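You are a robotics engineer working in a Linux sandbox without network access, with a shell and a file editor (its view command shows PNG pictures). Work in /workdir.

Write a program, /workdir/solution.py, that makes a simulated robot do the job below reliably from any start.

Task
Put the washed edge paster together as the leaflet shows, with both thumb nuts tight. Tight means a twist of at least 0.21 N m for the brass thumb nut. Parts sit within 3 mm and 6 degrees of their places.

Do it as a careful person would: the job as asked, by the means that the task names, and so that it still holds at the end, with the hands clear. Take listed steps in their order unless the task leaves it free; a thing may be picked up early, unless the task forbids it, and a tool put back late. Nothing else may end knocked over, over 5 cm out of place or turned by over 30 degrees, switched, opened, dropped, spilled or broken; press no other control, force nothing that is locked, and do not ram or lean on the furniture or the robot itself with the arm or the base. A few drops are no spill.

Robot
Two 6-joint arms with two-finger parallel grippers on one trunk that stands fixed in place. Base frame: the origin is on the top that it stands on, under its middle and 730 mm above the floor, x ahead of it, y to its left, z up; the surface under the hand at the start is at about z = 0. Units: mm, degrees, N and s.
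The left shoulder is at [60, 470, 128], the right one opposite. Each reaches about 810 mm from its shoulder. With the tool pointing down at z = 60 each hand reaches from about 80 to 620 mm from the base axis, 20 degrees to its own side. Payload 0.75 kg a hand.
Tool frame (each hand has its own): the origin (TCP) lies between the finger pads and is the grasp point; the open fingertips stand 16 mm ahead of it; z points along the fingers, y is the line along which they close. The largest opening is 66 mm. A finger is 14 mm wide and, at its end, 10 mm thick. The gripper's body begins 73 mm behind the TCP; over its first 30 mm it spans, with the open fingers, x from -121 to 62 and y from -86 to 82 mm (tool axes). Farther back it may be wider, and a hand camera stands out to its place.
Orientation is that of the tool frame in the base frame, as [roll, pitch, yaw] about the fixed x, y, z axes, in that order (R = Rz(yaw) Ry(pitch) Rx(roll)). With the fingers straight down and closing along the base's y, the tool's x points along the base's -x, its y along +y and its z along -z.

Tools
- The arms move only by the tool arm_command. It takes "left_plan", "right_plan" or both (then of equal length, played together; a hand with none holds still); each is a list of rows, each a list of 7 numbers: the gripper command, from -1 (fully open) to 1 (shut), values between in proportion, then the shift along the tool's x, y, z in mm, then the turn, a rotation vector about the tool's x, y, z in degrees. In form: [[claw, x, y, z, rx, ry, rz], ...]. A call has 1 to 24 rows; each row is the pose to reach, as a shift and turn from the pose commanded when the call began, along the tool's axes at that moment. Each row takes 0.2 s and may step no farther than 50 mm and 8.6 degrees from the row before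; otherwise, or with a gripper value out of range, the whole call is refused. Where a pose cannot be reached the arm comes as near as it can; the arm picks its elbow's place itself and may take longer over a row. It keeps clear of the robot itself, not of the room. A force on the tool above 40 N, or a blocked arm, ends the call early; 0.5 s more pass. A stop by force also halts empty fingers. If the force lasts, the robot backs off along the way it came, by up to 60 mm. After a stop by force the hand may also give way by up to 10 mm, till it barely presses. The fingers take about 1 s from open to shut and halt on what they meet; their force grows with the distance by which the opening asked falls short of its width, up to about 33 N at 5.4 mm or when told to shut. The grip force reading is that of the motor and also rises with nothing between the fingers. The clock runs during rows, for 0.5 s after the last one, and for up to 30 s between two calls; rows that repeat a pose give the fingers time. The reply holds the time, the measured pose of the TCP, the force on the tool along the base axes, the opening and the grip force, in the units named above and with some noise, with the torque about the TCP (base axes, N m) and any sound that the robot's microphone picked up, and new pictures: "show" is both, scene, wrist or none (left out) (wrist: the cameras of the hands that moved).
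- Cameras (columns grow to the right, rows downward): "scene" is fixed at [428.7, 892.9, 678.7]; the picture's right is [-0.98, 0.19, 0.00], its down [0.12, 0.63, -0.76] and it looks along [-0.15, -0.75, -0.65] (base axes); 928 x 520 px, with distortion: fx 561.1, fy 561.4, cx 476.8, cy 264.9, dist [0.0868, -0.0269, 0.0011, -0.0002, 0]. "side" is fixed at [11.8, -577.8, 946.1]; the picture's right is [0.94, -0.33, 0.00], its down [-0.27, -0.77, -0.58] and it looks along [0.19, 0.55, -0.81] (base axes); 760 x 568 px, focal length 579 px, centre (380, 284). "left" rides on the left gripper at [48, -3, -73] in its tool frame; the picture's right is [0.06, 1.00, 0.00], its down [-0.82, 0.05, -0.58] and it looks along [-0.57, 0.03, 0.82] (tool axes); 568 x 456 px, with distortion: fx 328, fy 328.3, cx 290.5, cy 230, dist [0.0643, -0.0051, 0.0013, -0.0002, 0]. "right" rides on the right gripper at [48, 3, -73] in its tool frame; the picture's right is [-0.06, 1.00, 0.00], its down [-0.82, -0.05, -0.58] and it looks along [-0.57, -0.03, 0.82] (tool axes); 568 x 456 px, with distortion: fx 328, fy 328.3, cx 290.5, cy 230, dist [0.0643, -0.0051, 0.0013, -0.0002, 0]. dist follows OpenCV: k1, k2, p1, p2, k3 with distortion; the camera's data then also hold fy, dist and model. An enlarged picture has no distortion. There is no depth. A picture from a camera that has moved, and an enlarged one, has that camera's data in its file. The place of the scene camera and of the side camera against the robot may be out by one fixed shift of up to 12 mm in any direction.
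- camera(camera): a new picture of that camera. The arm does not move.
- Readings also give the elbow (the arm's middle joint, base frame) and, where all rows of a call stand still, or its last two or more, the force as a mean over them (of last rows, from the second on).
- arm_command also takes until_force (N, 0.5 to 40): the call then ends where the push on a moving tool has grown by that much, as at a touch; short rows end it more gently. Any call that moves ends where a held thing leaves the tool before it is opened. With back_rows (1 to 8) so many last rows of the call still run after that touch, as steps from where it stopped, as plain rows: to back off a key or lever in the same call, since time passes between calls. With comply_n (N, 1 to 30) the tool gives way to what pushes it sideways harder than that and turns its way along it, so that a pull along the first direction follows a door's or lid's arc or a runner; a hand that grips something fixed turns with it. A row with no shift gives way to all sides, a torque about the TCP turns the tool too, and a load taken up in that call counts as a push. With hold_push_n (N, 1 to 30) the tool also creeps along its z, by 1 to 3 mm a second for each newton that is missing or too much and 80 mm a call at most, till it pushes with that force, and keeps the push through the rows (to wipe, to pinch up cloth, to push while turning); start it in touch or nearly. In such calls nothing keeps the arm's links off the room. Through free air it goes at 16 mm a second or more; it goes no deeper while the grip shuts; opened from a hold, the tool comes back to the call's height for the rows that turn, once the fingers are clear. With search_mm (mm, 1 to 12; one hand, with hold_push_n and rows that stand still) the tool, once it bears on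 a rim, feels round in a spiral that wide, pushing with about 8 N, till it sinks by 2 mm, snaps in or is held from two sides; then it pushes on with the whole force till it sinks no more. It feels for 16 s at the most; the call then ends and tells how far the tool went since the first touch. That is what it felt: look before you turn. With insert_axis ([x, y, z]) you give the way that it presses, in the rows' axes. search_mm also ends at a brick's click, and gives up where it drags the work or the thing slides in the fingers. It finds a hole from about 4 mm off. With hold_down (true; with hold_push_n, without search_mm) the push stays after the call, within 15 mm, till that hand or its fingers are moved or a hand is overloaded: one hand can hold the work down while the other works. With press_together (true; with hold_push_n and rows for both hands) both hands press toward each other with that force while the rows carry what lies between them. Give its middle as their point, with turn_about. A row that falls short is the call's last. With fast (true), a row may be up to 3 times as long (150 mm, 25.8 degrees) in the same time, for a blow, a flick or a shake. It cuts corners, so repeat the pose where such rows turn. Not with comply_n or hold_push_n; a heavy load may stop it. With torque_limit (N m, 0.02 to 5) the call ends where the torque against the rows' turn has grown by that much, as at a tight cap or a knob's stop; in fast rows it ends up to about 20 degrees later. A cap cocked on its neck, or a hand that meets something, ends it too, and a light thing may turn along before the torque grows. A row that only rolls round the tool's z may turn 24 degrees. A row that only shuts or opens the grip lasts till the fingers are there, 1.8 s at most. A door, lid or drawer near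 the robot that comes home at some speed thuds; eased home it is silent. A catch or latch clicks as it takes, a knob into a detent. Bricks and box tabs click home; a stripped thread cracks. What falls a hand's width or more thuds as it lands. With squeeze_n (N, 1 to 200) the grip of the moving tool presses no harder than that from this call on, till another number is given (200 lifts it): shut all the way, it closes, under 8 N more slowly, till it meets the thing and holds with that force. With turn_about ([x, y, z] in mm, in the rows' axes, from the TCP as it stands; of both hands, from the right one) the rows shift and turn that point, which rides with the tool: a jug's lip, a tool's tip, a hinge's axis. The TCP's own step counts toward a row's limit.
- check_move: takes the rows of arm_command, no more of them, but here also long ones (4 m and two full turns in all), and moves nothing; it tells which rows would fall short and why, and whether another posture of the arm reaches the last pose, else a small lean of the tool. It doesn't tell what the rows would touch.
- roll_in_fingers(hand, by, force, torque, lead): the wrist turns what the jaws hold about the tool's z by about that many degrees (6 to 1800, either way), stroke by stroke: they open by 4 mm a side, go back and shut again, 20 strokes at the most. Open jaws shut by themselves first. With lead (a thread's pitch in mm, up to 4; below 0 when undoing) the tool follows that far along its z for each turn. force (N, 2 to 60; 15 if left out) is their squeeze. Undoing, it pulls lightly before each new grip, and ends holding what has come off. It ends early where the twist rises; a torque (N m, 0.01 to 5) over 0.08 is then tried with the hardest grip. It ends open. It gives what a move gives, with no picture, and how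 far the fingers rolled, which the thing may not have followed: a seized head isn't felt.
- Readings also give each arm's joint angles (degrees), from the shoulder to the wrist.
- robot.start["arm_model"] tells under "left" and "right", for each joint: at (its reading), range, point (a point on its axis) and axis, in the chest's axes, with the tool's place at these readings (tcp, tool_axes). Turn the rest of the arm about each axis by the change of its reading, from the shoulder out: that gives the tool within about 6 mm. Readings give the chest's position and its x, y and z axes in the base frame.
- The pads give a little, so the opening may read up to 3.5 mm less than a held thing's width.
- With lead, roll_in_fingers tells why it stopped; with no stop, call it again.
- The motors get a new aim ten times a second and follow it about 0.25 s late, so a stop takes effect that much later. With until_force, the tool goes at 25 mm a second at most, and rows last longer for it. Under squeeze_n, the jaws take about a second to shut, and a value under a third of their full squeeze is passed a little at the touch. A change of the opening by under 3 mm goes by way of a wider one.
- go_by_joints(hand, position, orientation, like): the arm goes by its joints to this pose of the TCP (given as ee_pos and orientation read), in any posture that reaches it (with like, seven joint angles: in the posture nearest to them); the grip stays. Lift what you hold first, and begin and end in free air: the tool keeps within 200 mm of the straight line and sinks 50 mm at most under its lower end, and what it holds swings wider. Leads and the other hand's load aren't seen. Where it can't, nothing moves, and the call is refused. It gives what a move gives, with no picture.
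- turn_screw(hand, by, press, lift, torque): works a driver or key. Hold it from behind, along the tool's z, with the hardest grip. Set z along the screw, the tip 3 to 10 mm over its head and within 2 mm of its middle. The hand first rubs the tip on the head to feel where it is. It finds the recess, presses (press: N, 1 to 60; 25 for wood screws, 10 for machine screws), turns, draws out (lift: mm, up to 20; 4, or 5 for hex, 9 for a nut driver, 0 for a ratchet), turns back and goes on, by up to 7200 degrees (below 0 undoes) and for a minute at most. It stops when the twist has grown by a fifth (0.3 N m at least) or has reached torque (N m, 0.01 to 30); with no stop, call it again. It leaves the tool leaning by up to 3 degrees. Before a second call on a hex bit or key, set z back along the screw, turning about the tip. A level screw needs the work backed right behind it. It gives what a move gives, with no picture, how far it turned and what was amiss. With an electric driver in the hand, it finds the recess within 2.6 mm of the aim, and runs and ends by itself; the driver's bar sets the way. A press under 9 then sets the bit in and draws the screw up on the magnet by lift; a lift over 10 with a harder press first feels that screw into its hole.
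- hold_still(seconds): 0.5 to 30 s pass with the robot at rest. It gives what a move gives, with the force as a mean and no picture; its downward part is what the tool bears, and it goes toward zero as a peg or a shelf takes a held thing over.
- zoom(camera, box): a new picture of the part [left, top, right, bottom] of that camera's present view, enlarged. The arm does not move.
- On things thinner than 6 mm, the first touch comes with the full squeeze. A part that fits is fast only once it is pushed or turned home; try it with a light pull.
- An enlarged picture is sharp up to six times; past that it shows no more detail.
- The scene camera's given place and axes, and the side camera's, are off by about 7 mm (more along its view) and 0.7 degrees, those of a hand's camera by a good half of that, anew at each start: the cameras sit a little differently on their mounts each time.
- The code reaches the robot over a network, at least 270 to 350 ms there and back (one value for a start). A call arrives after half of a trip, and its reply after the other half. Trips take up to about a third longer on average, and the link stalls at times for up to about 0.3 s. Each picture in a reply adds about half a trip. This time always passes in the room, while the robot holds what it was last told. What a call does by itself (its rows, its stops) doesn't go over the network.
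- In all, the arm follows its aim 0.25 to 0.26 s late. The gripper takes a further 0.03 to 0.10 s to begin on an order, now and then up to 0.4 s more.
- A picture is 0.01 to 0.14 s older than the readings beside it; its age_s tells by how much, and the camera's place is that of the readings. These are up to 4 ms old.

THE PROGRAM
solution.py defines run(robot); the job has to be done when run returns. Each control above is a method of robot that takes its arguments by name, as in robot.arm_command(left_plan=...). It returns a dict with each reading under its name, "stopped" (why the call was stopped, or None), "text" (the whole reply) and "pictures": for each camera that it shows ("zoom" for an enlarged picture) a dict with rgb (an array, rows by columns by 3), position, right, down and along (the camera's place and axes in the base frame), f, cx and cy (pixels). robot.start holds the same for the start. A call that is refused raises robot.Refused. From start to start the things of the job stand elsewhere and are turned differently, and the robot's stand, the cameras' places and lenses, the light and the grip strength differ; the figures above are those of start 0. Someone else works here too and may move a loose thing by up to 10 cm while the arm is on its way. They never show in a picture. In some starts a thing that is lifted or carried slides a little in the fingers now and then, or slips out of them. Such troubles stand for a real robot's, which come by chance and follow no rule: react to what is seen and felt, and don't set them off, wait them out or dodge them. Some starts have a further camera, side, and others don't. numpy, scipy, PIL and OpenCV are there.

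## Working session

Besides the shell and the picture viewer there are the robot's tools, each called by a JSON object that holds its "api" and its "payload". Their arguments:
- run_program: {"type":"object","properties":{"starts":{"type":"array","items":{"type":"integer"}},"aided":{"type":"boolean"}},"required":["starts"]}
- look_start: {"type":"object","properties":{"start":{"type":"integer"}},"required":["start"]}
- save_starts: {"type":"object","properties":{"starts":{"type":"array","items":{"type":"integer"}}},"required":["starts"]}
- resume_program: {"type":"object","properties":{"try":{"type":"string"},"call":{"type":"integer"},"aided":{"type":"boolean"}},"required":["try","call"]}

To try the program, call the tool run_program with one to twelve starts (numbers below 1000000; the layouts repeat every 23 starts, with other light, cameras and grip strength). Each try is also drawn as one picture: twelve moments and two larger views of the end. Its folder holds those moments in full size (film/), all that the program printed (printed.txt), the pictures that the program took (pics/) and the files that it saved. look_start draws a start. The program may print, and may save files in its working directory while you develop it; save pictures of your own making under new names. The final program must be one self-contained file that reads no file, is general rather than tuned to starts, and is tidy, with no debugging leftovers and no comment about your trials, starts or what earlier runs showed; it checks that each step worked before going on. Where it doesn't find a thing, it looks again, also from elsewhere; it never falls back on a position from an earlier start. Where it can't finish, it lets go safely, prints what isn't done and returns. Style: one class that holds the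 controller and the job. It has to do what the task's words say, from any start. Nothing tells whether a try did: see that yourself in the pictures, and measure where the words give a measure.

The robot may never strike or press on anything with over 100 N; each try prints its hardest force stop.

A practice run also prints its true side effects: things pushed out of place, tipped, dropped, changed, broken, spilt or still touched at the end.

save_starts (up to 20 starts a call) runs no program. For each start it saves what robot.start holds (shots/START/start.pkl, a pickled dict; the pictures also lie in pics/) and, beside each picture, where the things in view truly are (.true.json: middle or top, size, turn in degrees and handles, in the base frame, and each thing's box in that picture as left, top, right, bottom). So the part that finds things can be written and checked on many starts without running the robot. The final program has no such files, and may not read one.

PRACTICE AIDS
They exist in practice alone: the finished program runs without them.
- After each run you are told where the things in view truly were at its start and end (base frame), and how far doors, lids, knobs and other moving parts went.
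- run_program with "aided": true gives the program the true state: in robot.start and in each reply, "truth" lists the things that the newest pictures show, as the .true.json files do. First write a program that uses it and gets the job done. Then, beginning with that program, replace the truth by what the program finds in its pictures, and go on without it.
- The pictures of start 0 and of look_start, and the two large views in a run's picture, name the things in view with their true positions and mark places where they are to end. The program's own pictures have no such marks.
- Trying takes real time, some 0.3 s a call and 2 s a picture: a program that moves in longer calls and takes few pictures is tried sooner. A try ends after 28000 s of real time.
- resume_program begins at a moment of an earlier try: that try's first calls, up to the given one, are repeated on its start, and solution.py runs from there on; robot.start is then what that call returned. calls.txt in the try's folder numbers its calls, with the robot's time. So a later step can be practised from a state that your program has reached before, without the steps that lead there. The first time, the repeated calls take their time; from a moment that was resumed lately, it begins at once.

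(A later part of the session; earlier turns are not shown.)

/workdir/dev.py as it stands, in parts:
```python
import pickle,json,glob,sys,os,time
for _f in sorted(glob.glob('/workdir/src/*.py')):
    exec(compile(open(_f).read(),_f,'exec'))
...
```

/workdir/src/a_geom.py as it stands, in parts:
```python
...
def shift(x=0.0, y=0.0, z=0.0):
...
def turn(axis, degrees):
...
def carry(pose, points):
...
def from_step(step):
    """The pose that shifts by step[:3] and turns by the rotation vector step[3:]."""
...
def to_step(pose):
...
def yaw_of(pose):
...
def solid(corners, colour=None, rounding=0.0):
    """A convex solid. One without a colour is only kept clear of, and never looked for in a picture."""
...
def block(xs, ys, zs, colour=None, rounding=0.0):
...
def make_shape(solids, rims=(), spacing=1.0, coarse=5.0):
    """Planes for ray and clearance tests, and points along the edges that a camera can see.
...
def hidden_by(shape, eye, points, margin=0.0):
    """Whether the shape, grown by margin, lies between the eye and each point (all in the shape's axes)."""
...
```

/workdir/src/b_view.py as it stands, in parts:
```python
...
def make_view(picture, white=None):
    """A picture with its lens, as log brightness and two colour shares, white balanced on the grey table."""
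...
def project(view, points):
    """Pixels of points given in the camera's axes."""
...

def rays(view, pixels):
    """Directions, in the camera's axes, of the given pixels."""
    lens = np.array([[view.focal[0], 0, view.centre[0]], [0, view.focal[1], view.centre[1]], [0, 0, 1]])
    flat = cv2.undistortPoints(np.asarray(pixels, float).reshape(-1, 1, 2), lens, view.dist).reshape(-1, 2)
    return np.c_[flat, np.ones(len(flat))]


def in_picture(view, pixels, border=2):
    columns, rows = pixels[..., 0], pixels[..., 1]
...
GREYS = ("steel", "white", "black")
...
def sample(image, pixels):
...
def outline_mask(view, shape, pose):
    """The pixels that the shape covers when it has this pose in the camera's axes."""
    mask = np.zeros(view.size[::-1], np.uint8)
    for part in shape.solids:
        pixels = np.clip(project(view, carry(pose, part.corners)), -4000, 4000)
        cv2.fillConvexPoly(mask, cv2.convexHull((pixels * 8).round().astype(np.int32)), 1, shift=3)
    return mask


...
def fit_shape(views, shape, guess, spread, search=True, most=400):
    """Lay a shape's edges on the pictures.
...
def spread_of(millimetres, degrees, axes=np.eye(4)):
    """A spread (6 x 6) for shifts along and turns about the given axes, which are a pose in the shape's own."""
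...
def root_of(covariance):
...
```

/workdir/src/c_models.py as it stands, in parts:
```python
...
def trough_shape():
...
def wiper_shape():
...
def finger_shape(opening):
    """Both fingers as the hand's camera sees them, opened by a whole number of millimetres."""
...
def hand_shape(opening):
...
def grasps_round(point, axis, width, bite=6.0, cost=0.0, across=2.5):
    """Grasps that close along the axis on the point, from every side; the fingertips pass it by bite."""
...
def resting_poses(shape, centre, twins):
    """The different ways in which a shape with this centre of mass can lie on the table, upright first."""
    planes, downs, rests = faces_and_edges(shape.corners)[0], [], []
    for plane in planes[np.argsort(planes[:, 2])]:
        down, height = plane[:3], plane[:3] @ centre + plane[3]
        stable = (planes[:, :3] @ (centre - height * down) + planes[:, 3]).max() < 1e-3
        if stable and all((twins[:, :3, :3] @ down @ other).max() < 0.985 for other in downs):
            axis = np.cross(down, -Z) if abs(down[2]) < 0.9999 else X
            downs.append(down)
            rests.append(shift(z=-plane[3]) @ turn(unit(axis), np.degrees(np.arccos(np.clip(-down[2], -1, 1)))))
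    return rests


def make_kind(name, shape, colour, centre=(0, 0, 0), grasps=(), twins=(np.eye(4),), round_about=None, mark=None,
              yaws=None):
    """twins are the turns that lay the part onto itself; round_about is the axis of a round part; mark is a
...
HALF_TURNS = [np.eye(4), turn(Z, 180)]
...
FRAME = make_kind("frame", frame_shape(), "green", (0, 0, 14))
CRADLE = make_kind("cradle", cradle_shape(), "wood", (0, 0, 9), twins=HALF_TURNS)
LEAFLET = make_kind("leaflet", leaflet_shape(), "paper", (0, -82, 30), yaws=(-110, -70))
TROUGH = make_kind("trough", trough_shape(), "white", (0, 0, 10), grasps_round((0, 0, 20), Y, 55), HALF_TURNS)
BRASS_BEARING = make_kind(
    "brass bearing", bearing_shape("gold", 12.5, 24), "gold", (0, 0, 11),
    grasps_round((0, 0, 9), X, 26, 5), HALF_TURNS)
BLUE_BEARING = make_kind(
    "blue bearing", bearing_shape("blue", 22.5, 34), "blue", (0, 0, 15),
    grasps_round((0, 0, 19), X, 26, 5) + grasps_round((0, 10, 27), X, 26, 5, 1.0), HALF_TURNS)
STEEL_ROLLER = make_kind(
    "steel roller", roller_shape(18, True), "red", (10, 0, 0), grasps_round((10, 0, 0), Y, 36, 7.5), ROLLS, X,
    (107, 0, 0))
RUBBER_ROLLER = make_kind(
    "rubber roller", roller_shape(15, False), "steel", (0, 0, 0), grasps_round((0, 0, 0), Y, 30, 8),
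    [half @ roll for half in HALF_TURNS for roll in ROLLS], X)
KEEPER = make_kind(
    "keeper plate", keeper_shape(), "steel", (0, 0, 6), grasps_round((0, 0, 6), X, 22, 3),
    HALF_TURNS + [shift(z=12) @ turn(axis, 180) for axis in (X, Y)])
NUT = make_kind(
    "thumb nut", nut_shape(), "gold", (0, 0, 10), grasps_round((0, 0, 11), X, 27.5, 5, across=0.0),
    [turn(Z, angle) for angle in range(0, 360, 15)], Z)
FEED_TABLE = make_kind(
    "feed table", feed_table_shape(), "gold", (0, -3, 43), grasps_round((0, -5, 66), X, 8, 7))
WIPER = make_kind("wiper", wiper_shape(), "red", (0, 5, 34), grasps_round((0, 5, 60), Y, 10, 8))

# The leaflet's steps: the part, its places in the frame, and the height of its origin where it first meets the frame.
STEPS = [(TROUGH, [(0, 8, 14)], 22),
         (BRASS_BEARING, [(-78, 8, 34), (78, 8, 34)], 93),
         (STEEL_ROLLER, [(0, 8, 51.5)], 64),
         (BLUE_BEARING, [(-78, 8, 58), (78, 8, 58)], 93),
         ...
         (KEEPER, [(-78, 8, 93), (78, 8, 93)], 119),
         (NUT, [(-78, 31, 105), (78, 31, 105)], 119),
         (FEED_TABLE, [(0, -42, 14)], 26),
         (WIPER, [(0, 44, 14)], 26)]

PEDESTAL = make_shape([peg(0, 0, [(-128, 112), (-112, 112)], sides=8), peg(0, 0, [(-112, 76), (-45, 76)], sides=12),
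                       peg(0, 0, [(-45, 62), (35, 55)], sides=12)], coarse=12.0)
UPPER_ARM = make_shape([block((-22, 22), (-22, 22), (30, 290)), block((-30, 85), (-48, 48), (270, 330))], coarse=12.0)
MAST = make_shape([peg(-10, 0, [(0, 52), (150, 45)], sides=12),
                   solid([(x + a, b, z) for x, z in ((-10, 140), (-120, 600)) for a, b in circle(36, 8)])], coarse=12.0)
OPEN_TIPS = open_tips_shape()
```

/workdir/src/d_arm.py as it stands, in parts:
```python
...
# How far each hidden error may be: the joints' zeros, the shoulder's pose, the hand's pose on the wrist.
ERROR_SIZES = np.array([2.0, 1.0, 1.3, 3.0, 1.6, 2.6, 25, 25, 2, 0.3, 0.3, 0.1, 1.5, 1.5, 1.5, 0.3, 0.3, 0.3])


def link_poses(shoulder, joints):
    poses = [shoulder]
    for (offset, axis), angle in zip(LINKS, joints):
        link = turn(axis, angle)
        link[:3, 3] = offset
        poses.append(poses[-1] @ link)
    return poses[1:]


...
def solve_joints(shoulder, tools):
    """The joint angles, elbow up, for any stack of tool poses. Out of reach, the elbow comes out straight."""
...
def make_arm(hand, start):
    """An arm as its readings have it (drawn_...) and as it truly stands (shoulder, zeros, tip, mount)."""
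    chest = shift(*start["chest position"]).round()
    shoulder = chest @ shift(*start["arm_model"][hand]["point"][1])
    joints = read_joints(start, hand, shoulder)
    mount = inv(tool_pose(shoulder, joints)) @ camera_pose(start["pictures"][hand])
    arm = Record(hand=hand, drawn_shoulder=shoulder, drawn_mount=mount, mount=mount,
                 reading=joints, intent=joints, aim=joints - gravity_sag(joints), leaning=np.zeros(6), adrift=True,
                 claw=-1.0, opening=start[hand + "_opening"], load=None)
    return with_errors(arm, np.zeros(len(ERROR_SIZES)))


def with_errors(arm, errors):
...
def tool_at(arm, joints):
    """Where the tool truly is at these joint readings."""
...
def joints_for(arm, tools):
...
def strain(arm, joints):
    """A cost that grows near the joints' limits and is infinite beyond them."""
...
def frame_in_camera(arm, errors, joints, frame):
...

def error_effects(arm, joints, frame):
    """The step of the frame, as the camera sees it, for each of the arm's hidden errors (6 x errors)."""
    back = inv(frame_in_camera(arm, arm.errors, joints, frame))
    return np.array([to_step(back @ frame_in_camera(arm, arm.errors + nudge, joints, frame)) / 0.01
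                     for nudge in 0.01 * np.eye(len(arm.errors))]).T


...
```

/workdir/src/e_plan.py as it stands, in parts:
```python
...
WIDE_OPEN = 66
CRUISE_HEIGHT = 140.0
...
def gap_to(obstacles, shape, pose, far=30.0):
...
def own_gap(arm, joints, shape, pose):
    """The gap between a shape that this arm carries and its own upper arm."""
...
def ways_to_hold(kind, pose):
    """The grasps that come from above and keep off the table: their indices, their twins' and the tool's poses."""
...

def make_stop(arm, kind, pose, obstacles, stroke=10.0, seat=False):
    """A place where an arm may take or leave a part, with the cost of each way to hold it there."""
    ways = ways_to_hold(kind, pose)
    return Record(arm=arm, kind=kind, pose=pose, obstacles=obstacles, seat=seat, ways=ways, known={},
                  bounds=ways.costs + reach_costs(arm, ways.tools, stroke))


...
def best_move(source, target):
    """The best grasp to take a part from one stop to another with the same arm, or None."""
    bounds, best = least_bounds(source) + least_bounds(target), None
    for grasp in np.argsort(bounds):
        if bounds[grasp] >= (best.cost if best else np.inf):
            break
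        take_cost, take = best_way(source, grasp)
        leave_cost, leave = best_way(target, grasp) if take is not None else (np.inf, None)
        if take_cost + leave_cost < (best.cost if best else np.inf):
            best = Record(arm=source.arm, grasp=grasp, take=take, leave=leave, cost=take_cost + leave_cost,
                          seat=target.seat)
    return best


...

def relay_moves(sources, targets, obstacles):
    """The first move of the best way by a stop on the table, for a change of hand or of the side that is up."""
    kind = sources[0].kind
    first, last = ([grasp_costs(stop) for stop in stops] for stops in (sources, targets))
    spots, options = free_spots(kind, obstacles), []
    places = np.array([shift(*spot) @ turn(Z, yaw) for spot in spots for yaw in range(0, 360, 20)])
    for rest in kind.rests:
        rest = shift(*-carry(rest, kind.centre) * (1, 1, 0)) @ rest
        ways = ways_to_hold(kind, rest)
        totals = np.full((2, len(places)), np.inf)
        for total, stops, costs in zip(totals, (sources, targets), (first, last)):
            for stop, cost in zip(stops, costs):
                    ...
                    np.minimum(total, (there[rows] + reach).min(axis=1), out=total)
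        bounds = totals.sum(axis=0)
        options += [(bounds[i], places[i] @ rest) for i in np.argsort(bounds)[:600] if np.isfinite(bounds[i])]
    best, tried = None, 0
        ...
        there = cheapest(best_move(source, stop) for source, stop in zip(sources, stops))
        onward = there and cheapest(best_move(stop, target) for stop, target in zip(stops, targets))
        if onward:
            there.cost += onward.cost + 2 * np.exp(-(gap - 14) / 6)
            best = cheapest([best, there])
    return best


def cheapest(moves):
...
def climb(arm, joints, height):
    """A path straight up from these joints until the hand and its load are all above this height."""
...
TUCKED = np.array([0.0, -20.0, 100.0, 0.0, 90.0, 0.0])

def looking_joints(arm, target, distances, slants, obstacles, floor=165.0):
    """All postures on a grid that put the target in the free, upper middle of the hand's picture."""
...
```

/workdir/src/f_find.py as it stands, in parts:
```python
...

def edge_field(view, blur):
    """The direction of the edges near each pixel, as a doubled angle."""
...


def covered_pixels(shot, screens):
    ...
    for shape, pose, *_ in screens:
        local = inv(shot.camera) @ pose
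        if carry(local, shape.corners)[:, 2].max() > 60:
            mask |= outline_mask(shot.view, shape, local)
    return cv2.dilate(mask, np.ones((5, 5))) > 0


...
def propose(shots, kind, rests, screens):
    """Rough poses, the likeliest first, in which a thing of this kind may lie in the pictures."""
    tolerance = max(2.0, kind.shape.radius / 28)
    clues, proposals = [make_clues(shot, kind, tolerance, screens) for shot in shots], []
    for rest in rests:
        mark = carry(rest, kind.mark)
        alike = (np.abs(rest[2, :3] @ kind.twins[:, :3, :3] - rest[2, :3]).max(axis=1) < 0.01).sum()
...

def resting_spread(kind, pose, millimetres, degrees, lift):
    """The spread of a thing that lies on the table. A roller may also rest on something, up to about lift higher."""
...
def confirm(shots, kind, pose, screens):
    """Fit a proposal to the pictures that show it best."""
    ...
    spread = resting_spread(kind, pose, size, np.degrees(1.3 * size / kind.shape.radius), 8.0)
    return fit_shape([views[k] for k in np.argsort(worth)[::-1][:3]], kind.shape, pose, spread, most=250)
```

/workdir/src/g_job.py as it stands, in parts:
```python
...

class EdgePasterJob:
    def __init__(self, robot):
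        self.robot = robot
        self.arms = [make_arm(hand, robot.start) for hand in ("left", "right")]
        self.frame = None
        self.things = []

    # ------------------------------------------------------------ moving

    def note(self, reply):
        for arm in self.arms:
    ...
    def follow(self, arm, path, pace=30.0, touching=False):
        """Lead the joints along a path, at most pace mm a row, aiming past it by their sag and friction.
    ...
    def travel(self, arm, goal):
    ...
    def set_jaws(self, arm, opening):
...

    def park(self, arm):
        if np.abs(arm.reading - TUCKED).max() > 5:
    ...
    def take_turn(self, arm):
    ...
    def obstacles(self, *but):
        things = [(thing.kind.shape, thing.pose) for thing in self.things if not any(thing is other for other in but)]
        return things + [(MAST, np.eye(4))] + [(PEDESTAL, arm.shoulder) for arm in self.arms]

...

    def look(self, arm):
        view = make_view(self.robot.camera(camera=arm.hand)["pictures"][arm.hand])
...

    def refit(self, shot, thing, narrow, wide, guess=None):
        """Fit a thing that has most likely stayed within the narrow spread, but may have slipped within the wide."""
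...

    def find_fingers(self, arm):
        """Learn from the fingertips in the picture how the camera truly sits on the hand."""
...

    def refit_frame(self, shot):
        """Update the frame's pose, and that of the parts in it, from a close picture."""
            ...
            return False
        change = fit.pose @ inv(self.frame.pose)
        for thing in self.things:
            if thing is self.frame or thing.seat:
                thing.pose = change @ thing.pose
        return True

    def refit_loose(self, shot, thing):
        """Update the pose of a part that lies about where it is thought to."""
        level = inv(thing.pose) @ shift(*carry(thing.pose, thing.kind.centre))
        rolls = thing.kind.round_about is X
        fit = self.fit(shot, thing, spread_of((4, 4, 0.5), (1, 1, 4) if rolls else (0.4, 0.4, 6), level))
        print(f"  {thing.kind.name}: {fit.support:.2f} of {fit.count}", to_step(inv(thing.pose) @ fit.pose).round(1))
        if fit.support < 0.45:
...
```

```bash
cd /workdir; mkdir -p old; cp -r src old/src_1550; python3 - <<'E'
def edit(f,*pairs):
    s=open('/workdir/src/'+f).read()
    for a,b in pairs:
        assert s.count(a)==1,(f,a,s.count(a))
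        s=s.replace(a,b)
    open('/workdir/src/'+f,'w').write(s)
def cut(f,a,b,new):
    s=open('/workdir/src/'+f).read();i=s.index(a);j=s.index(b,i) if b else len(s)
    open('/workdir/src/'+f,'w').write(s[:i]+new+s[j:])
edit('b_view.py',('''        pixels = np.clip(project(view, carry(pose, part.corners)), -4000, 4000)
        cv2.fillConvexPoly(mask, cv2.convexHull((pixels * 8).round().astype(np.int32)), 1, shift=3)
''','''        corners = carry(pose, part.corners)
        ahead, behind = corners[corners[:, 2] > 10], corners[corners[:, 2] <= 10, None]
        if len(ahead):
            cuts = behind + (ahead - behind) * (10 - behind[..., 2:]) / (ahead[:, 2:] - behind[..., 2:])
            pixels = project(view, np.vstack([ahead, cuts.reshape(-1, 3)]))
            cv2.fillConvexPoly(mask, cv2.convexHull((pixels * 8).round().astype(np.int32)), 1, shift=3)
'''),('''def rays(view, pixels):
    """Directions, in the camera's axes, of the given pixels."""
    lens = np.array([[view.focal[0], 0, view.centre[0]], [0, view.focal[1], view.centre[1]], [0, 0, 1]])
    flat = cv2.undistortPoints(np.asarray(pixels, float).reshape(-1, 1, 2), lens, view.dist).reshape(-1, 2)
    return np.c_[flat, np.ones(len(flat))]


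''',''))
edit('c_models.py',
('''        if stable and all(''','''        if stable and height > -60 and all('''),
('''TROUGH = make_kind("trough", trough_shape(), "white", (0, 0, 10), grasps_round((0, 0, 20), Y, 55), HALF_TURNS)
''','''TROUGH = make_kind(
    "trough", trough_shape(), "white", (0, 0, 10),
    grasps_round((0, 0, 20), Y, 55) + grasps_round((15, 0, 11), Y, 55, 5, 2.0)
    + grasps_round((0, 25, 13), Z, 26, 7, 3.0), HALF_TURNS)
'''),
('''    grasps_round((0, 0, 9), X, 26, 5), HALF_TURNS)''','''    grasps_round((0, 0, 9), X, 26, 5) + grasps_round((9, 0, 12), Y, 32, 5, 3.0), HALF_TURNS)'''),
('''grasps_round((0, 10, 27), X, 26, 5, 1.0), HALF_TURNS)''','''grasps_round((0, 10, 27), X, 26, 5, 1.0)
    + grasps_round((9, 0, 17), Y, 32, 5, 3.0), HALF_TURNS)'''),
('''(0, 0, 6), grasps_round((0, 0, 6), X, 22, 3),
''','''(0, 0, 6),
    grasps_round((0, 0, 6), X, 22, 3) + grasps_round((2, 10, 6), Z, 12, 4, 3.0),
'''),
('''(0, -3, 43), grasps_round((0, -5, 66), X, 8, 7))''','''(0, -3, 43),
    grasps_round((0, -5, 66), X, 8, 7) + grasps_round((0, -18, 68), X, 8, 6, 2.0)
    + [grasp for side in (-1, 1) for grasp in grasps_round((49 * side, -12, 25), X, 8, 6, 3.0)
       + grasps_round((35 * side, 0, 53), Y, 54, 6, 3.0)])'''),
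('''WIPER = make_kind("wiper", wiper_shape(), "red", (0, 5, 34), grasps_round((0, 5, 60), Y, 10, 8))
''','''WIPER = make_kind(
    "wiper", wiper_shape(), "red", (0, 5, 34),
    grasps_round((0, 5, 60), Y, 10, 8) + [
        grasp for side in (-1, 1) for grasp in grasps_round((22 * side, 5, 60), Y, 10, 8, 2.0)
        + grasps_round((18 * side, -10, 37), Z, 4, 4, 3.0) + grasps_round((18 * side, 15.5, 7), Z, 14, 3, 3.0)])
'''),
('''(NUT, [(-78, 31, 105), (78, 31, 105)], 119),''','''(NUT, [(-78, 31, 112), (78, 31, 112)], 119),'''),
('''         (WIPER, [(0, 44, 14)], 26)]
''','''         (WIPER, [(0, 44, 14)], 26)]
# A nut drops to its place above, and is screwed down from there onto the keeper plate.
KEEPER_TOP, THREAD_PITCH, TIGHT = 105.0, 1.5, 0.21
# How many there are of each kind, in the order in which they are best told apart.
STOCK = [(LEAFLET, 1), (CRADLE, 1), (FEED_TABLE, 1), (WIPER, 1), (STEEL_ROLLER, 1), (BLUE_BEARING, 2), (NUT, 2),
         (BRASS_BEARING, 2), (TROUGH, 1), (RUBBER_ROLLER, 1), (KEEPER, 2)]
'''),
('''peg(0, 0, [(-45, 62), (35, 55)], sides=12)], coarse=12.0)''','''peg(0, 0, [(-45, 62), (35, 55)], sides=12), block((-215, -60), (-55, 55), (-128, -60))],
                      coarse=12.0)'''),
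('''OPEN_TIPS = ''','''# Until the leaflet has been found, the hands keep out of the space where it may stand.
BACK_OF_TABLE = make_shape([solid([(x, y, z) for y in (-450, 450) for x, z in ((440, 0), (570, 275), (800, 275), (800, 0))])],
                           coarse=15.0)
OPEN_TIPS = '''))
edit('d_arm.py',('2.6, 25, 25, 2,','2.6, 4, 4, 2,'),('''    arm = Record(hand=hand, drawn_shoulder=shoulder, drawn_mount=mount, mount=mount,
''','''    arm = Record(hand=hand, drawn_shoulder=shoulder, drawn_mount=mount, mount=mount,
                 lens=make_view(start["pictures"][hand]),
'''))
cut('d_arm.py','def error_effects',None,'''def error_effects(arms, arm, joints, frame):
    """The step of the frame, as this arm's camera sees it, for each hidden error of the arms and of its own place."""
    back = inv(frame_in_camera(arm, arm.errors, joints, frame))
    own = np.array([to_step(back @ frame_in_camera(arm, arm.errors + nudge, joints, frame)) / 0.01
                    for nudge in 0.01 * np.eye(len(arm.errors))]).T
    return np.hstack([own * (other is arm) for other in arms] + [FRAME_DOUBT])


def fit_errors(arms, sightings, frame):
    """Find the hidden errors that explain all sightings of the frame. Gives its pose, and their covariance."""
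    floor = np.diag([0.4, 0.4, 0.5, 0.12, 0.12, 0.12]) ** 2
    for _ in range(3):
        pull = -np.concatenate([arm.errors for arm in arms] + [np.zeros(3)])
        stiffness = np.eye(len(pull))
        for arm, joints, seen, covariance in sightings:
            effects = error_effects(arms, arm, joints, frame)
            miss = to_step(inv(frame_in_camera(arm, arm.errors, joints, frame)) @ seen)
            weight = np.linalg.inv(covariance + floor)
            stiffness, pull = stiffness + effects.T @ weight @ effects, pull + effects.T @ weight @ miss
        step = np.linalg.solve(stiffness, pull)
        for arm, change in zip(arms, np.split(step[:-3], len(arms))):
            with_errors(arm, arm.errors + change)
        frame = frame @ from_step(FRAME_DOUBT @ step[-3:])
    return frame, np.linalg.inv(stiffness)
''')
edit('d_arm.py',('''

def link_poses''','''FRAME_DOUBT = np.diag([15.0, 15.0, 0, 0, 0, 3.0])[:, [0, 1, 5]]


def link_poses'''))
edit('e_plan.py',
('''stroke=10.0, seat=False):
    """A place where an arm may take or leave a part, with the cost of each way to hold it there."""
    ways = ways_to_hold(kind, pose)
    return Record(arm=arm, kind=kind, pose=pose, obstacles=obstacles, seat=seat, ways=ways, known={},
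''','''stroke=10.0, seat=False):
    """A place where an arm may take or leave a part, with the cost of each way to hold it there."""
    ways = ways_to_hold(kind, pose)
    return Record(arm=arm, kind=kind, pose=pose, obstacles=obstacles, seat=seat, ways=ways, known={}, stroke=stroke,
'''),
('''cost=take_cost + leave_cost,
                          seat=target.seat)''','''cost=take_cost + leave_cost,
                          source=source, target=target)'''),
('''def relay_moves(sources, targets, obstacles):
    """The first move of the best way by a stop on the table, for a change of hand or of the side that is up."""
''','''def righting_rests(kind, pose):
    """The ways to lie on the table, one move from this pose, that are the fewest further moves from upright."""
    holds = [set(ways_to_hold(kind, rest).grasps) for rest in kind.rests]
    here, level = set(ways_to_hold(kind, pose).grasps), [0]
    for _ in kind.rests:
        near = [kind.rests[k] for k in level if len(holds[k] & here) > 1]
        if near:
            return near
        level = [k for k, hold in enumerate(holds) if any(len(hold & holds[j]) > 1 for j in level)]
    return []


def relay_moves(sources, targets, obstacles, rests):
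    """The first move of the best way by a stop on the table, for a change of hand or of the side that is up.

    Without targets, the best move to any stop with one of these rests."""
'''),
('''    for rest in kind.rests:
        rest = shift''','''    for rest in rests:
        rest = shift'''),
('''        bounds = totals.sum(axis=0)
''','''        bounds = (totals.sum(axis=0) if targets else totals[0]) + carry(rest, kind.centre)[2] / 40
'''),
('''        onward = there and cheapest(best_move(stop, target) for stop, target in zip(stops, targets))
''','''        onward = there
        if there and targets:
            onward = cheapest(best_move(stop, target) for stop, target in zip(stops, targets))
'''))
cut('e_plan.py','def looking_joints',None,'''def looking_postures(arm, targets, distances, slants):
    """All postures on a grid that put a target in the free, upper middle of the hand's picture, and their tools."""
    tools = np.array([turn(Z, bearing) @ turn(Y, slant) @ shift(z=distance) @ DOWN @ turn(Z, roll) @ turn(X, -14)
                      for distance, slant in itertools.product(distances, slants)
                      for bearing in range(0, 360 if slant else 1, 30) for roll in range(0, 360, 30)]) @ inv(arm.mount)
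    tools = np.concatenate([shift(*target) @ tools for target in targets])
    joints = joints_for(arm, tools)
    keep = (strain(arm, joints) < 0.9) & (tools[:, 2, 2] < -0.5) & (tools[:, 2, 3] > 175)
    return joints[keep], tools[keep]


def first_free(arm, postures, obstacles):
    """The first of these postures in which the open hand is well clear of everything, or None."""
    hand = hand_shape(WIDE_OPEN)
    for joints in postures:
        tool = tool_at(arm, joints)
        if gap_to(obstacles, hand, tool) > 25 and own_gap(arm, joints, hand, tool) > 25:
            return joints
    return None


def sight(arm, cameras, places):
    """How well, from 0 to 1, the hand's camera shows each place from each of these poses."""
    fingers = cv2.dilate(outline_mask(arm.lens, finger_shape(WIDE_OPEN), inv(arm.mount)), np.ones((31, 31)))
    seen = np.float32((places - cameras[:, None, :3, 3]) @ cameras[:, :3, :3])
    pixels = project(arm.lens, seen)
    return (in_picture(arm.lens, pixels, 15) & (sample(fingers, pixels) == 0)) * np.minimum(
        460 / np.linalg.norm(seen, axis=2), 1) ** 4


def next_view(arm, places, wanted, distance, obstacles):
    """The posture that shows most of what is still wanted at the places, or None if little is to be gained."""
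    rng = np.random.default_rng(0)
    places, wanted = places[wanted > 0.2], wanted[wanted > 0.2]
    if not len(places):
        return None
    postures, tools = looking_postures(arm, rng.permutation(places)[:25], (distance,), (0, 22))
    if not len(postures):
        return None
    gain = np.minimum(sight(arm, tools @ arm.mount, places), wanted).sum(axis=1)
    merit = gain / (1 + strain(arm, postures) / 2 + np.abs(postures - arm.reading).max(axis=1) / 400)
    return first_free(arm, [postures[k] for k in np.argsort(-merit)[:200] if gain[k] > 4], obstacles)


TABLE = np.array([(x, y, 15.0) for x in range(0, 601, 30) for y in range(-630, 631, 30)])
''')
edit('f_find.py',('''        local = inv(shot.camera) @ pose
        if carry(local, shape.corners)[:, 2].max() > 60:
            mask |= outline_mask(shot.view, shape, local)
''','''        mask |= outline_mask(shot.view, shape, inv(shot.camera) @ pose)
'''),('kind.shape.radius / 28','kind.shape.radius / 22'),
('''    return fit_shape([views[k] for k in np.argsort(worth)[::-1][:3]], kind.shape, pose, spread, most=250)
''','''    fit = fit_shape([views[k] for k in np.argsort(worth)[::-1][:3]], kind.shape, pose, spread, most=250)
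    fit.quality = (fit.support + fit.outer_support) / 2 * min(1.0, fit.count / 150) ** 0.5
    return fit


def find_kind(shots, kind, screens, thorough):
    """The best fit of a thing of this kind in the pictures, or None. Unless thorough, a clear upright one will do."""
    fits, behind = [], [screen for screen in screens if screen[0] is not CRADLE.shape]
    for rests in (kind.rests[:1], kind.rests[1:]):
        if rests and (thorough or not fits or fits[0].quality < 0.6):
            fits += [confirm(shots, kind, proposal.pose, screens)
                     for proposal in propose(shots, kind, rests, behind)[:3 + len(rests)]]
            fits.sort(key=lambda fit: -fit.quality)
    print(f"  {kind.name}:", *(f"{fit.quality:.2f}@{fit.pose[:3, 3].round()}" for fit in fits[:3]))
    return fits[0] if fits and fits[0].quality > (0.55 if kind.colour in GREYS else 0.42) else None
'''))

cut('g_job.py','class EdgePasterJob','    # ------------------------------------------------------------ moving','''class EdgePasterJob:
    def __init__(self, robot):
        self.robot = robot
        self.troubles = (RuntimeError, robot.Refused)
        self.arms = [make_arm(hand, robot.start) for hand in ("left", "right")]
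        self.frame = None
        self.things = []
        self.lost_at = None

''')
edit('g_job.py',('''        return things + [(MAST''','''        if not self.known(LEAFLET):
            things.append((BACK_OF_TABLE, np.eye(4)))
        return things + [(MAST'''))
cut('g_job.py','    def look(self','    def refit(self','''    def known(self, kind):
        return [thing for thing in self.things if thing.kind is kind]

    def screens(self, *but):
        return [(shape, pose, 0.7) for shape, pose in self.obstacles(*but) if shape is not BACK_OF_TABLE]

    def look(self, arm):
        view = make_view(self.robot.camera(camera=arm.hand)["pictures"][arm.hand])
        joints = solve_joints(arm.drawn_shoulder, view.pose @ inv(arm.drawn_mount))
        shot = place_shot(Record(view=view, arm=arm, joints=joints, opening=round(arm.opening)))
        if arm.load:
            arm.load.pose = shot.tool @ arm.load.in_hand
        return shot

    def look_around(self, arm, places, shots, need, distance):
        """Add pictures, one at a time, until the places have been seen that well."""
        for _ in range(6):
            wanted = np.full(len(places), need)
            for shot in shots:
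                shown = sight(shot.arm, shot.camera[None], places)[0]
                for thing in self.known(FRAME) + self.known(LEAFLET):
                    back = inv(thing.pose)
                    shown *= ~hidden_by(thing.kind.shape, carry(back, shot.camera[:3, 3]), carry(back, places + 5 * Z))
                wanted -= shown
            goal = next_view(arm, places, wanted, distance, self.obstacles())
            if goal is None:
                return
            self.take_turn(arm)
            self.open_wide(arm)
            self.travel(arm, goal)
            shots.append(self.look(arm))
            yield shots[-1]

    def look_over(self, places, shots, need, distance):
        """Let each arm look at the places on its side."""
        for arm in sorted(self.arms, key=lambda arm: -np.abs(arm.reading - TUCKED).max()):
            reach = np.linalg.norm(places[:, :2] - arm.shoulder[:2, 3], axis=1)
            own = (places[:, 1] * np.sign(arm.shoulder[1, 3]) >= 0) & (reach > 120) & (reach < 680)
            list(self.look_around(arm, places[own], shots, need, distance))

    def fit(self, shot, thing, spread, guess=None):
        return fit_shape([(shot.view, shot.camera, [shot.fingers] + self.screens(thing))], thing.kind.shape,
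                         thing.pose if guess is None else guess, spread)

''')
cut('g_job.py','    def find_fingers','    def refit_frame','''    def find_frame(self, arm, shots):
        """Look around until a picture shows the frame, and take its rough pose from that."""
        middle = TABLE[np.linalg.norm(TABLE[:, :2] - (290, 0), axis=1) < 230]
        for shot in self.look_around(arm, middle, [], 2.0, 410):
            shots.append(shot)
            guesses = [proposal.pose @ half for proposal in propose([shot], FRAME, FRAME.rests, [])[:2]
                       for half in HALF_TURNS]
            fits = [fit_shape([(shot.view, shot.camera, [shot.fingers])], FRAME.shape, guess,
                              spread_of((5, 5, 12), 3.0)) for guess in guesses]
            best = max(fits, key=lambda fit: fit.support, default=None)
            print("frame:", [round(fit.support, 2) for fit in fits])
            if best and best.support > 0.58 and best.count > 200:
                ray = best.pose[:3, 3] - shot.camera[:3, 3]
                return shift(*best.pose[:3, 3] - ray * best.pose[2, 3] / ray[2]) @ turn(Z, yaw_of(best.pose))
        return None

    def circle_frame(self, arm):
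        """Pictures of the frame from six postures that differ as much as may be."""
        self.take_turn(arm)
        self.open_wide(arm)
        postures = looking_postures(arm, [self.frame.pose[:3, 3] + 30 * Z], (290, 340), (0, 15, 32))[0]
        chosen, apart, shots = [], 1000 - strain(arm, postures), []
        for _ in range(6):
            joints = first_free(arm, postures[np.argsort(-apart)], self.obstacles())
            if joints is None:
                raise RuntimeError(f"the {arm.hand} hand cannot get a look at the frame")
            chosen.append(joints)
            apart = np.minimum(apart, np.linalg.norm((postures - joints) * (1, 1, 1, 1, 1, 0.3), axis=1))
        while chosen:
            self.travel(arm, chosen.pop(int(np.argmin([np.abs(goal - arm.reading).max() for goal in chosen]))))
            shots.append(self.look(arm))
        return shots

    def calibrate(self, arm, shots, sightings):
        """Learn how the camera sits on the hand from the fingertips, and how the arm truly stands from the frame."""
        fingers = fit_shape([(shot.view, arm.drawn_mount, []) for shot in shots], OPEN_TIPS, np.eye(4),
                            spread_of(3.5, 0.3, arm.drawn_mount))
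        print(f"{arm.hand} fingers: {fingers.support:.2f}")
        if fingers.support > 0.5:
            arm.mount = inv(fingers.pose) @ arm.drawn_mount
        before = len(sightings)
        self.frame.pose, covariance = fit_errors(self.arms, sightings, self.frame.pose)
        for shot in shots:
            effects = error_effects(self.arms, arm, shot.joints, self.frame.pose)
            spread = root_of(effects @ covariance @ effects.T + np.diag([2] * 3 + [0.2] * 3))
            fit = self.fit(place_shot(shot), self.frame, spread)
            print(f"{arm.hand} calibration: {fit.support:.2f}", to_step(inv(self.frame.pose) @ fit.pose).round(1))
            if fit.support > 0.5:
                sightings.append((arm, shot.joints, inv(shot.camera) @ fit.pose, fit.covariance))
                self.frame.pose, covariance = fit_errors(self.arms, sightings, self.frame.pose)
        print(f"{arm.hand} errors {np.linalg.norm(arm.errors):.1f}", self.frame.pose[:2, 3], yaw_of(self.frame.pose))
        return len(sightings) - before >= 4 and np.linalg.norm(arm.errors) < 8

    def survey(self):
        """Find the frame, calibrate both arms on it, and find everything else."""
        for first in self.arms * 2:
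            shots, sightings, self.things = [], [], []
            pose = self.find_frame(first, shots)
            if pose is None:
                continue
            self.frame = Record(kind=FRAME, pose=pose, seat=None)
            self.things.append(self.frame)
            for arm in sorted(self.arms, key=lambda arm: arm is not first):
                shots += self.circle_frame(arm)
                if not self.calibrate(arm, shots[-6:], sightings):
                    break
            else:
                shots = [place_shot(shot) for shot in shots]
                for need in (1.0, 2.0, 3.0):
                    self.look_over(TABLE, shots, need, 410)
                    if self.take_stock(shots, STOCK, need > 1):
                        break
                return
            for arm in self.arms:
                with_errors(arm, 0 * arm.errors)
        raise RuntimeError("the frame was not found")

    def take_stock(self, shots, stock, thorough):
        """Find in the pictures what is missing of the stock. Tells whether all of it is known now."""
        for kind, count in stock:
            while len(self.known(kind)) < count:
                fit = find_kind(shots, kind, self.screens(), thorough or kind is NUT)
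                if fit is None:
                    break
                self.things.append(Record(kind=kind, pose=fit.pose, seat=None))
        return all(len(self.known(kind)) >= count for kind, count in stock)

    def forget(self, thing):
        self.things = [other for other in self.things if other is not thing]
        self.lost_at = thing.pose[:2, 3]

    def search(self, kind):
        """Look for what is missing of a kind, in ever wider circles round where it was last known to be."""
        shots, stock = [], [entry for entry in STOCK if entry[0] is kind]
        distances = np.linalg.norm(TABLE[:, :2] - (0 if self.lost_at is None else self.lost_at), axis=1)
        for radius, need, distance in ((130, 1.5, 300), (280, 1.5, 380), (2000, 1.0, 410), (2000, 2.5, 340)):
            self.look_over(TABLE[distances < radius], shots, need, distance)
            if shots and self.take_stock(shots, stock, True):
                return

    def find_moved_frame(self):
        """Look from above for the frame, which is not where it was."""
        parts, shots = [thing for thing in self.things if thing.seat], []
        for need in (1.5, 3.0):
            self.look_over(TABLE[np.linalg.norm(TABLE[:, :2] - self.frame.pose[:2, 3], axis=1) < 200], shots, need, 380)
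            others = self.screens(self.frame, *parts)
            for proposal in propose(shots, FRAME, FRAME.rests, others):
                change = proposal.pose @ inv(self.frame.pose)
                mounted = [(part.kind.shape, change @ part.pose, 2.0) for part in parts]
                fit = confirm(shots, FRAME, proposal.pose, others + mounted)
                if fit.quality > 0.55:
                    self.move_frame(fit.pose)
                    return
        raise RuntimeError("the frame was not found again")

    def move_frame(self, pose):
        change = pose @ inv(self.frame.pose)
        for thing in self.things:
            if thing is self.frame or thing.seat:
                thing.pose = change @ thing.pose

''')
edit('g_job.py',('''        change = fit.pose @ inv(self.frame.pose)
        for thing in self.things:
            if thing is self.frame or thing.seat:
                thing.pose = change @ thing.pose
        return True
''','''        self.move_frame(fit.pose)
        return True
'''),('''        level = inv(thing.pose) @ shift(*carry(thing.pose, thing.kind.centre))
        rolls = thing.kind.round_about is X
        fit = self.fit(shot, thing, spread_of((4, 4, 0.5), (1, 1, 4) if rolls else (0.4, 0.4, 6), level))
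''','''        fit = self.fit(shot, thing, resting_spread(thing.kind, thing.pose, 4, min(6, 300 / thing.kind.shape.radius), 2))
'''),('''    def park(self''','''    def open_wide(self, arm):
        if arm.claw > -1 or arm.opening < WIDE_OPEN - 2:
            self.set_jaws(arm, WIDE_OPEN)

    def rise(self, arm):
        """Go straight up, above everything on the table."""
        path = climb(arm, arm.reading, CRUISE_HEIGHT)[1:]
        if path:
            self.follow(arm, path, 12.0)

    def park(self'''))
edit('f_find.py',('''def edge_field''','''def place_shot(shot):
    """Work out, by what is known of the arm now, from where a picture was taken."""
    shot.tool = tool_at(shot.arm, shot.joints)
    shot.camera, shot.fingers = shot.tool @ shot.arm.mount, (finger_shape(shot.opening), shot.tool, 1.0)
    return shot


def edge_field'''))
E
sed -n '/handling parts/,$p' src/g_job.py | head -5
```

```text
    # ------------------------------------------------------------ handling parts

    def plan_move(self, thing, seat, entry):
        """The next move that brings the part toward its seat: straight there, or to a stop on the table."""
        kind, obstacles = thing.kind, self.obstacles(thing)
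```

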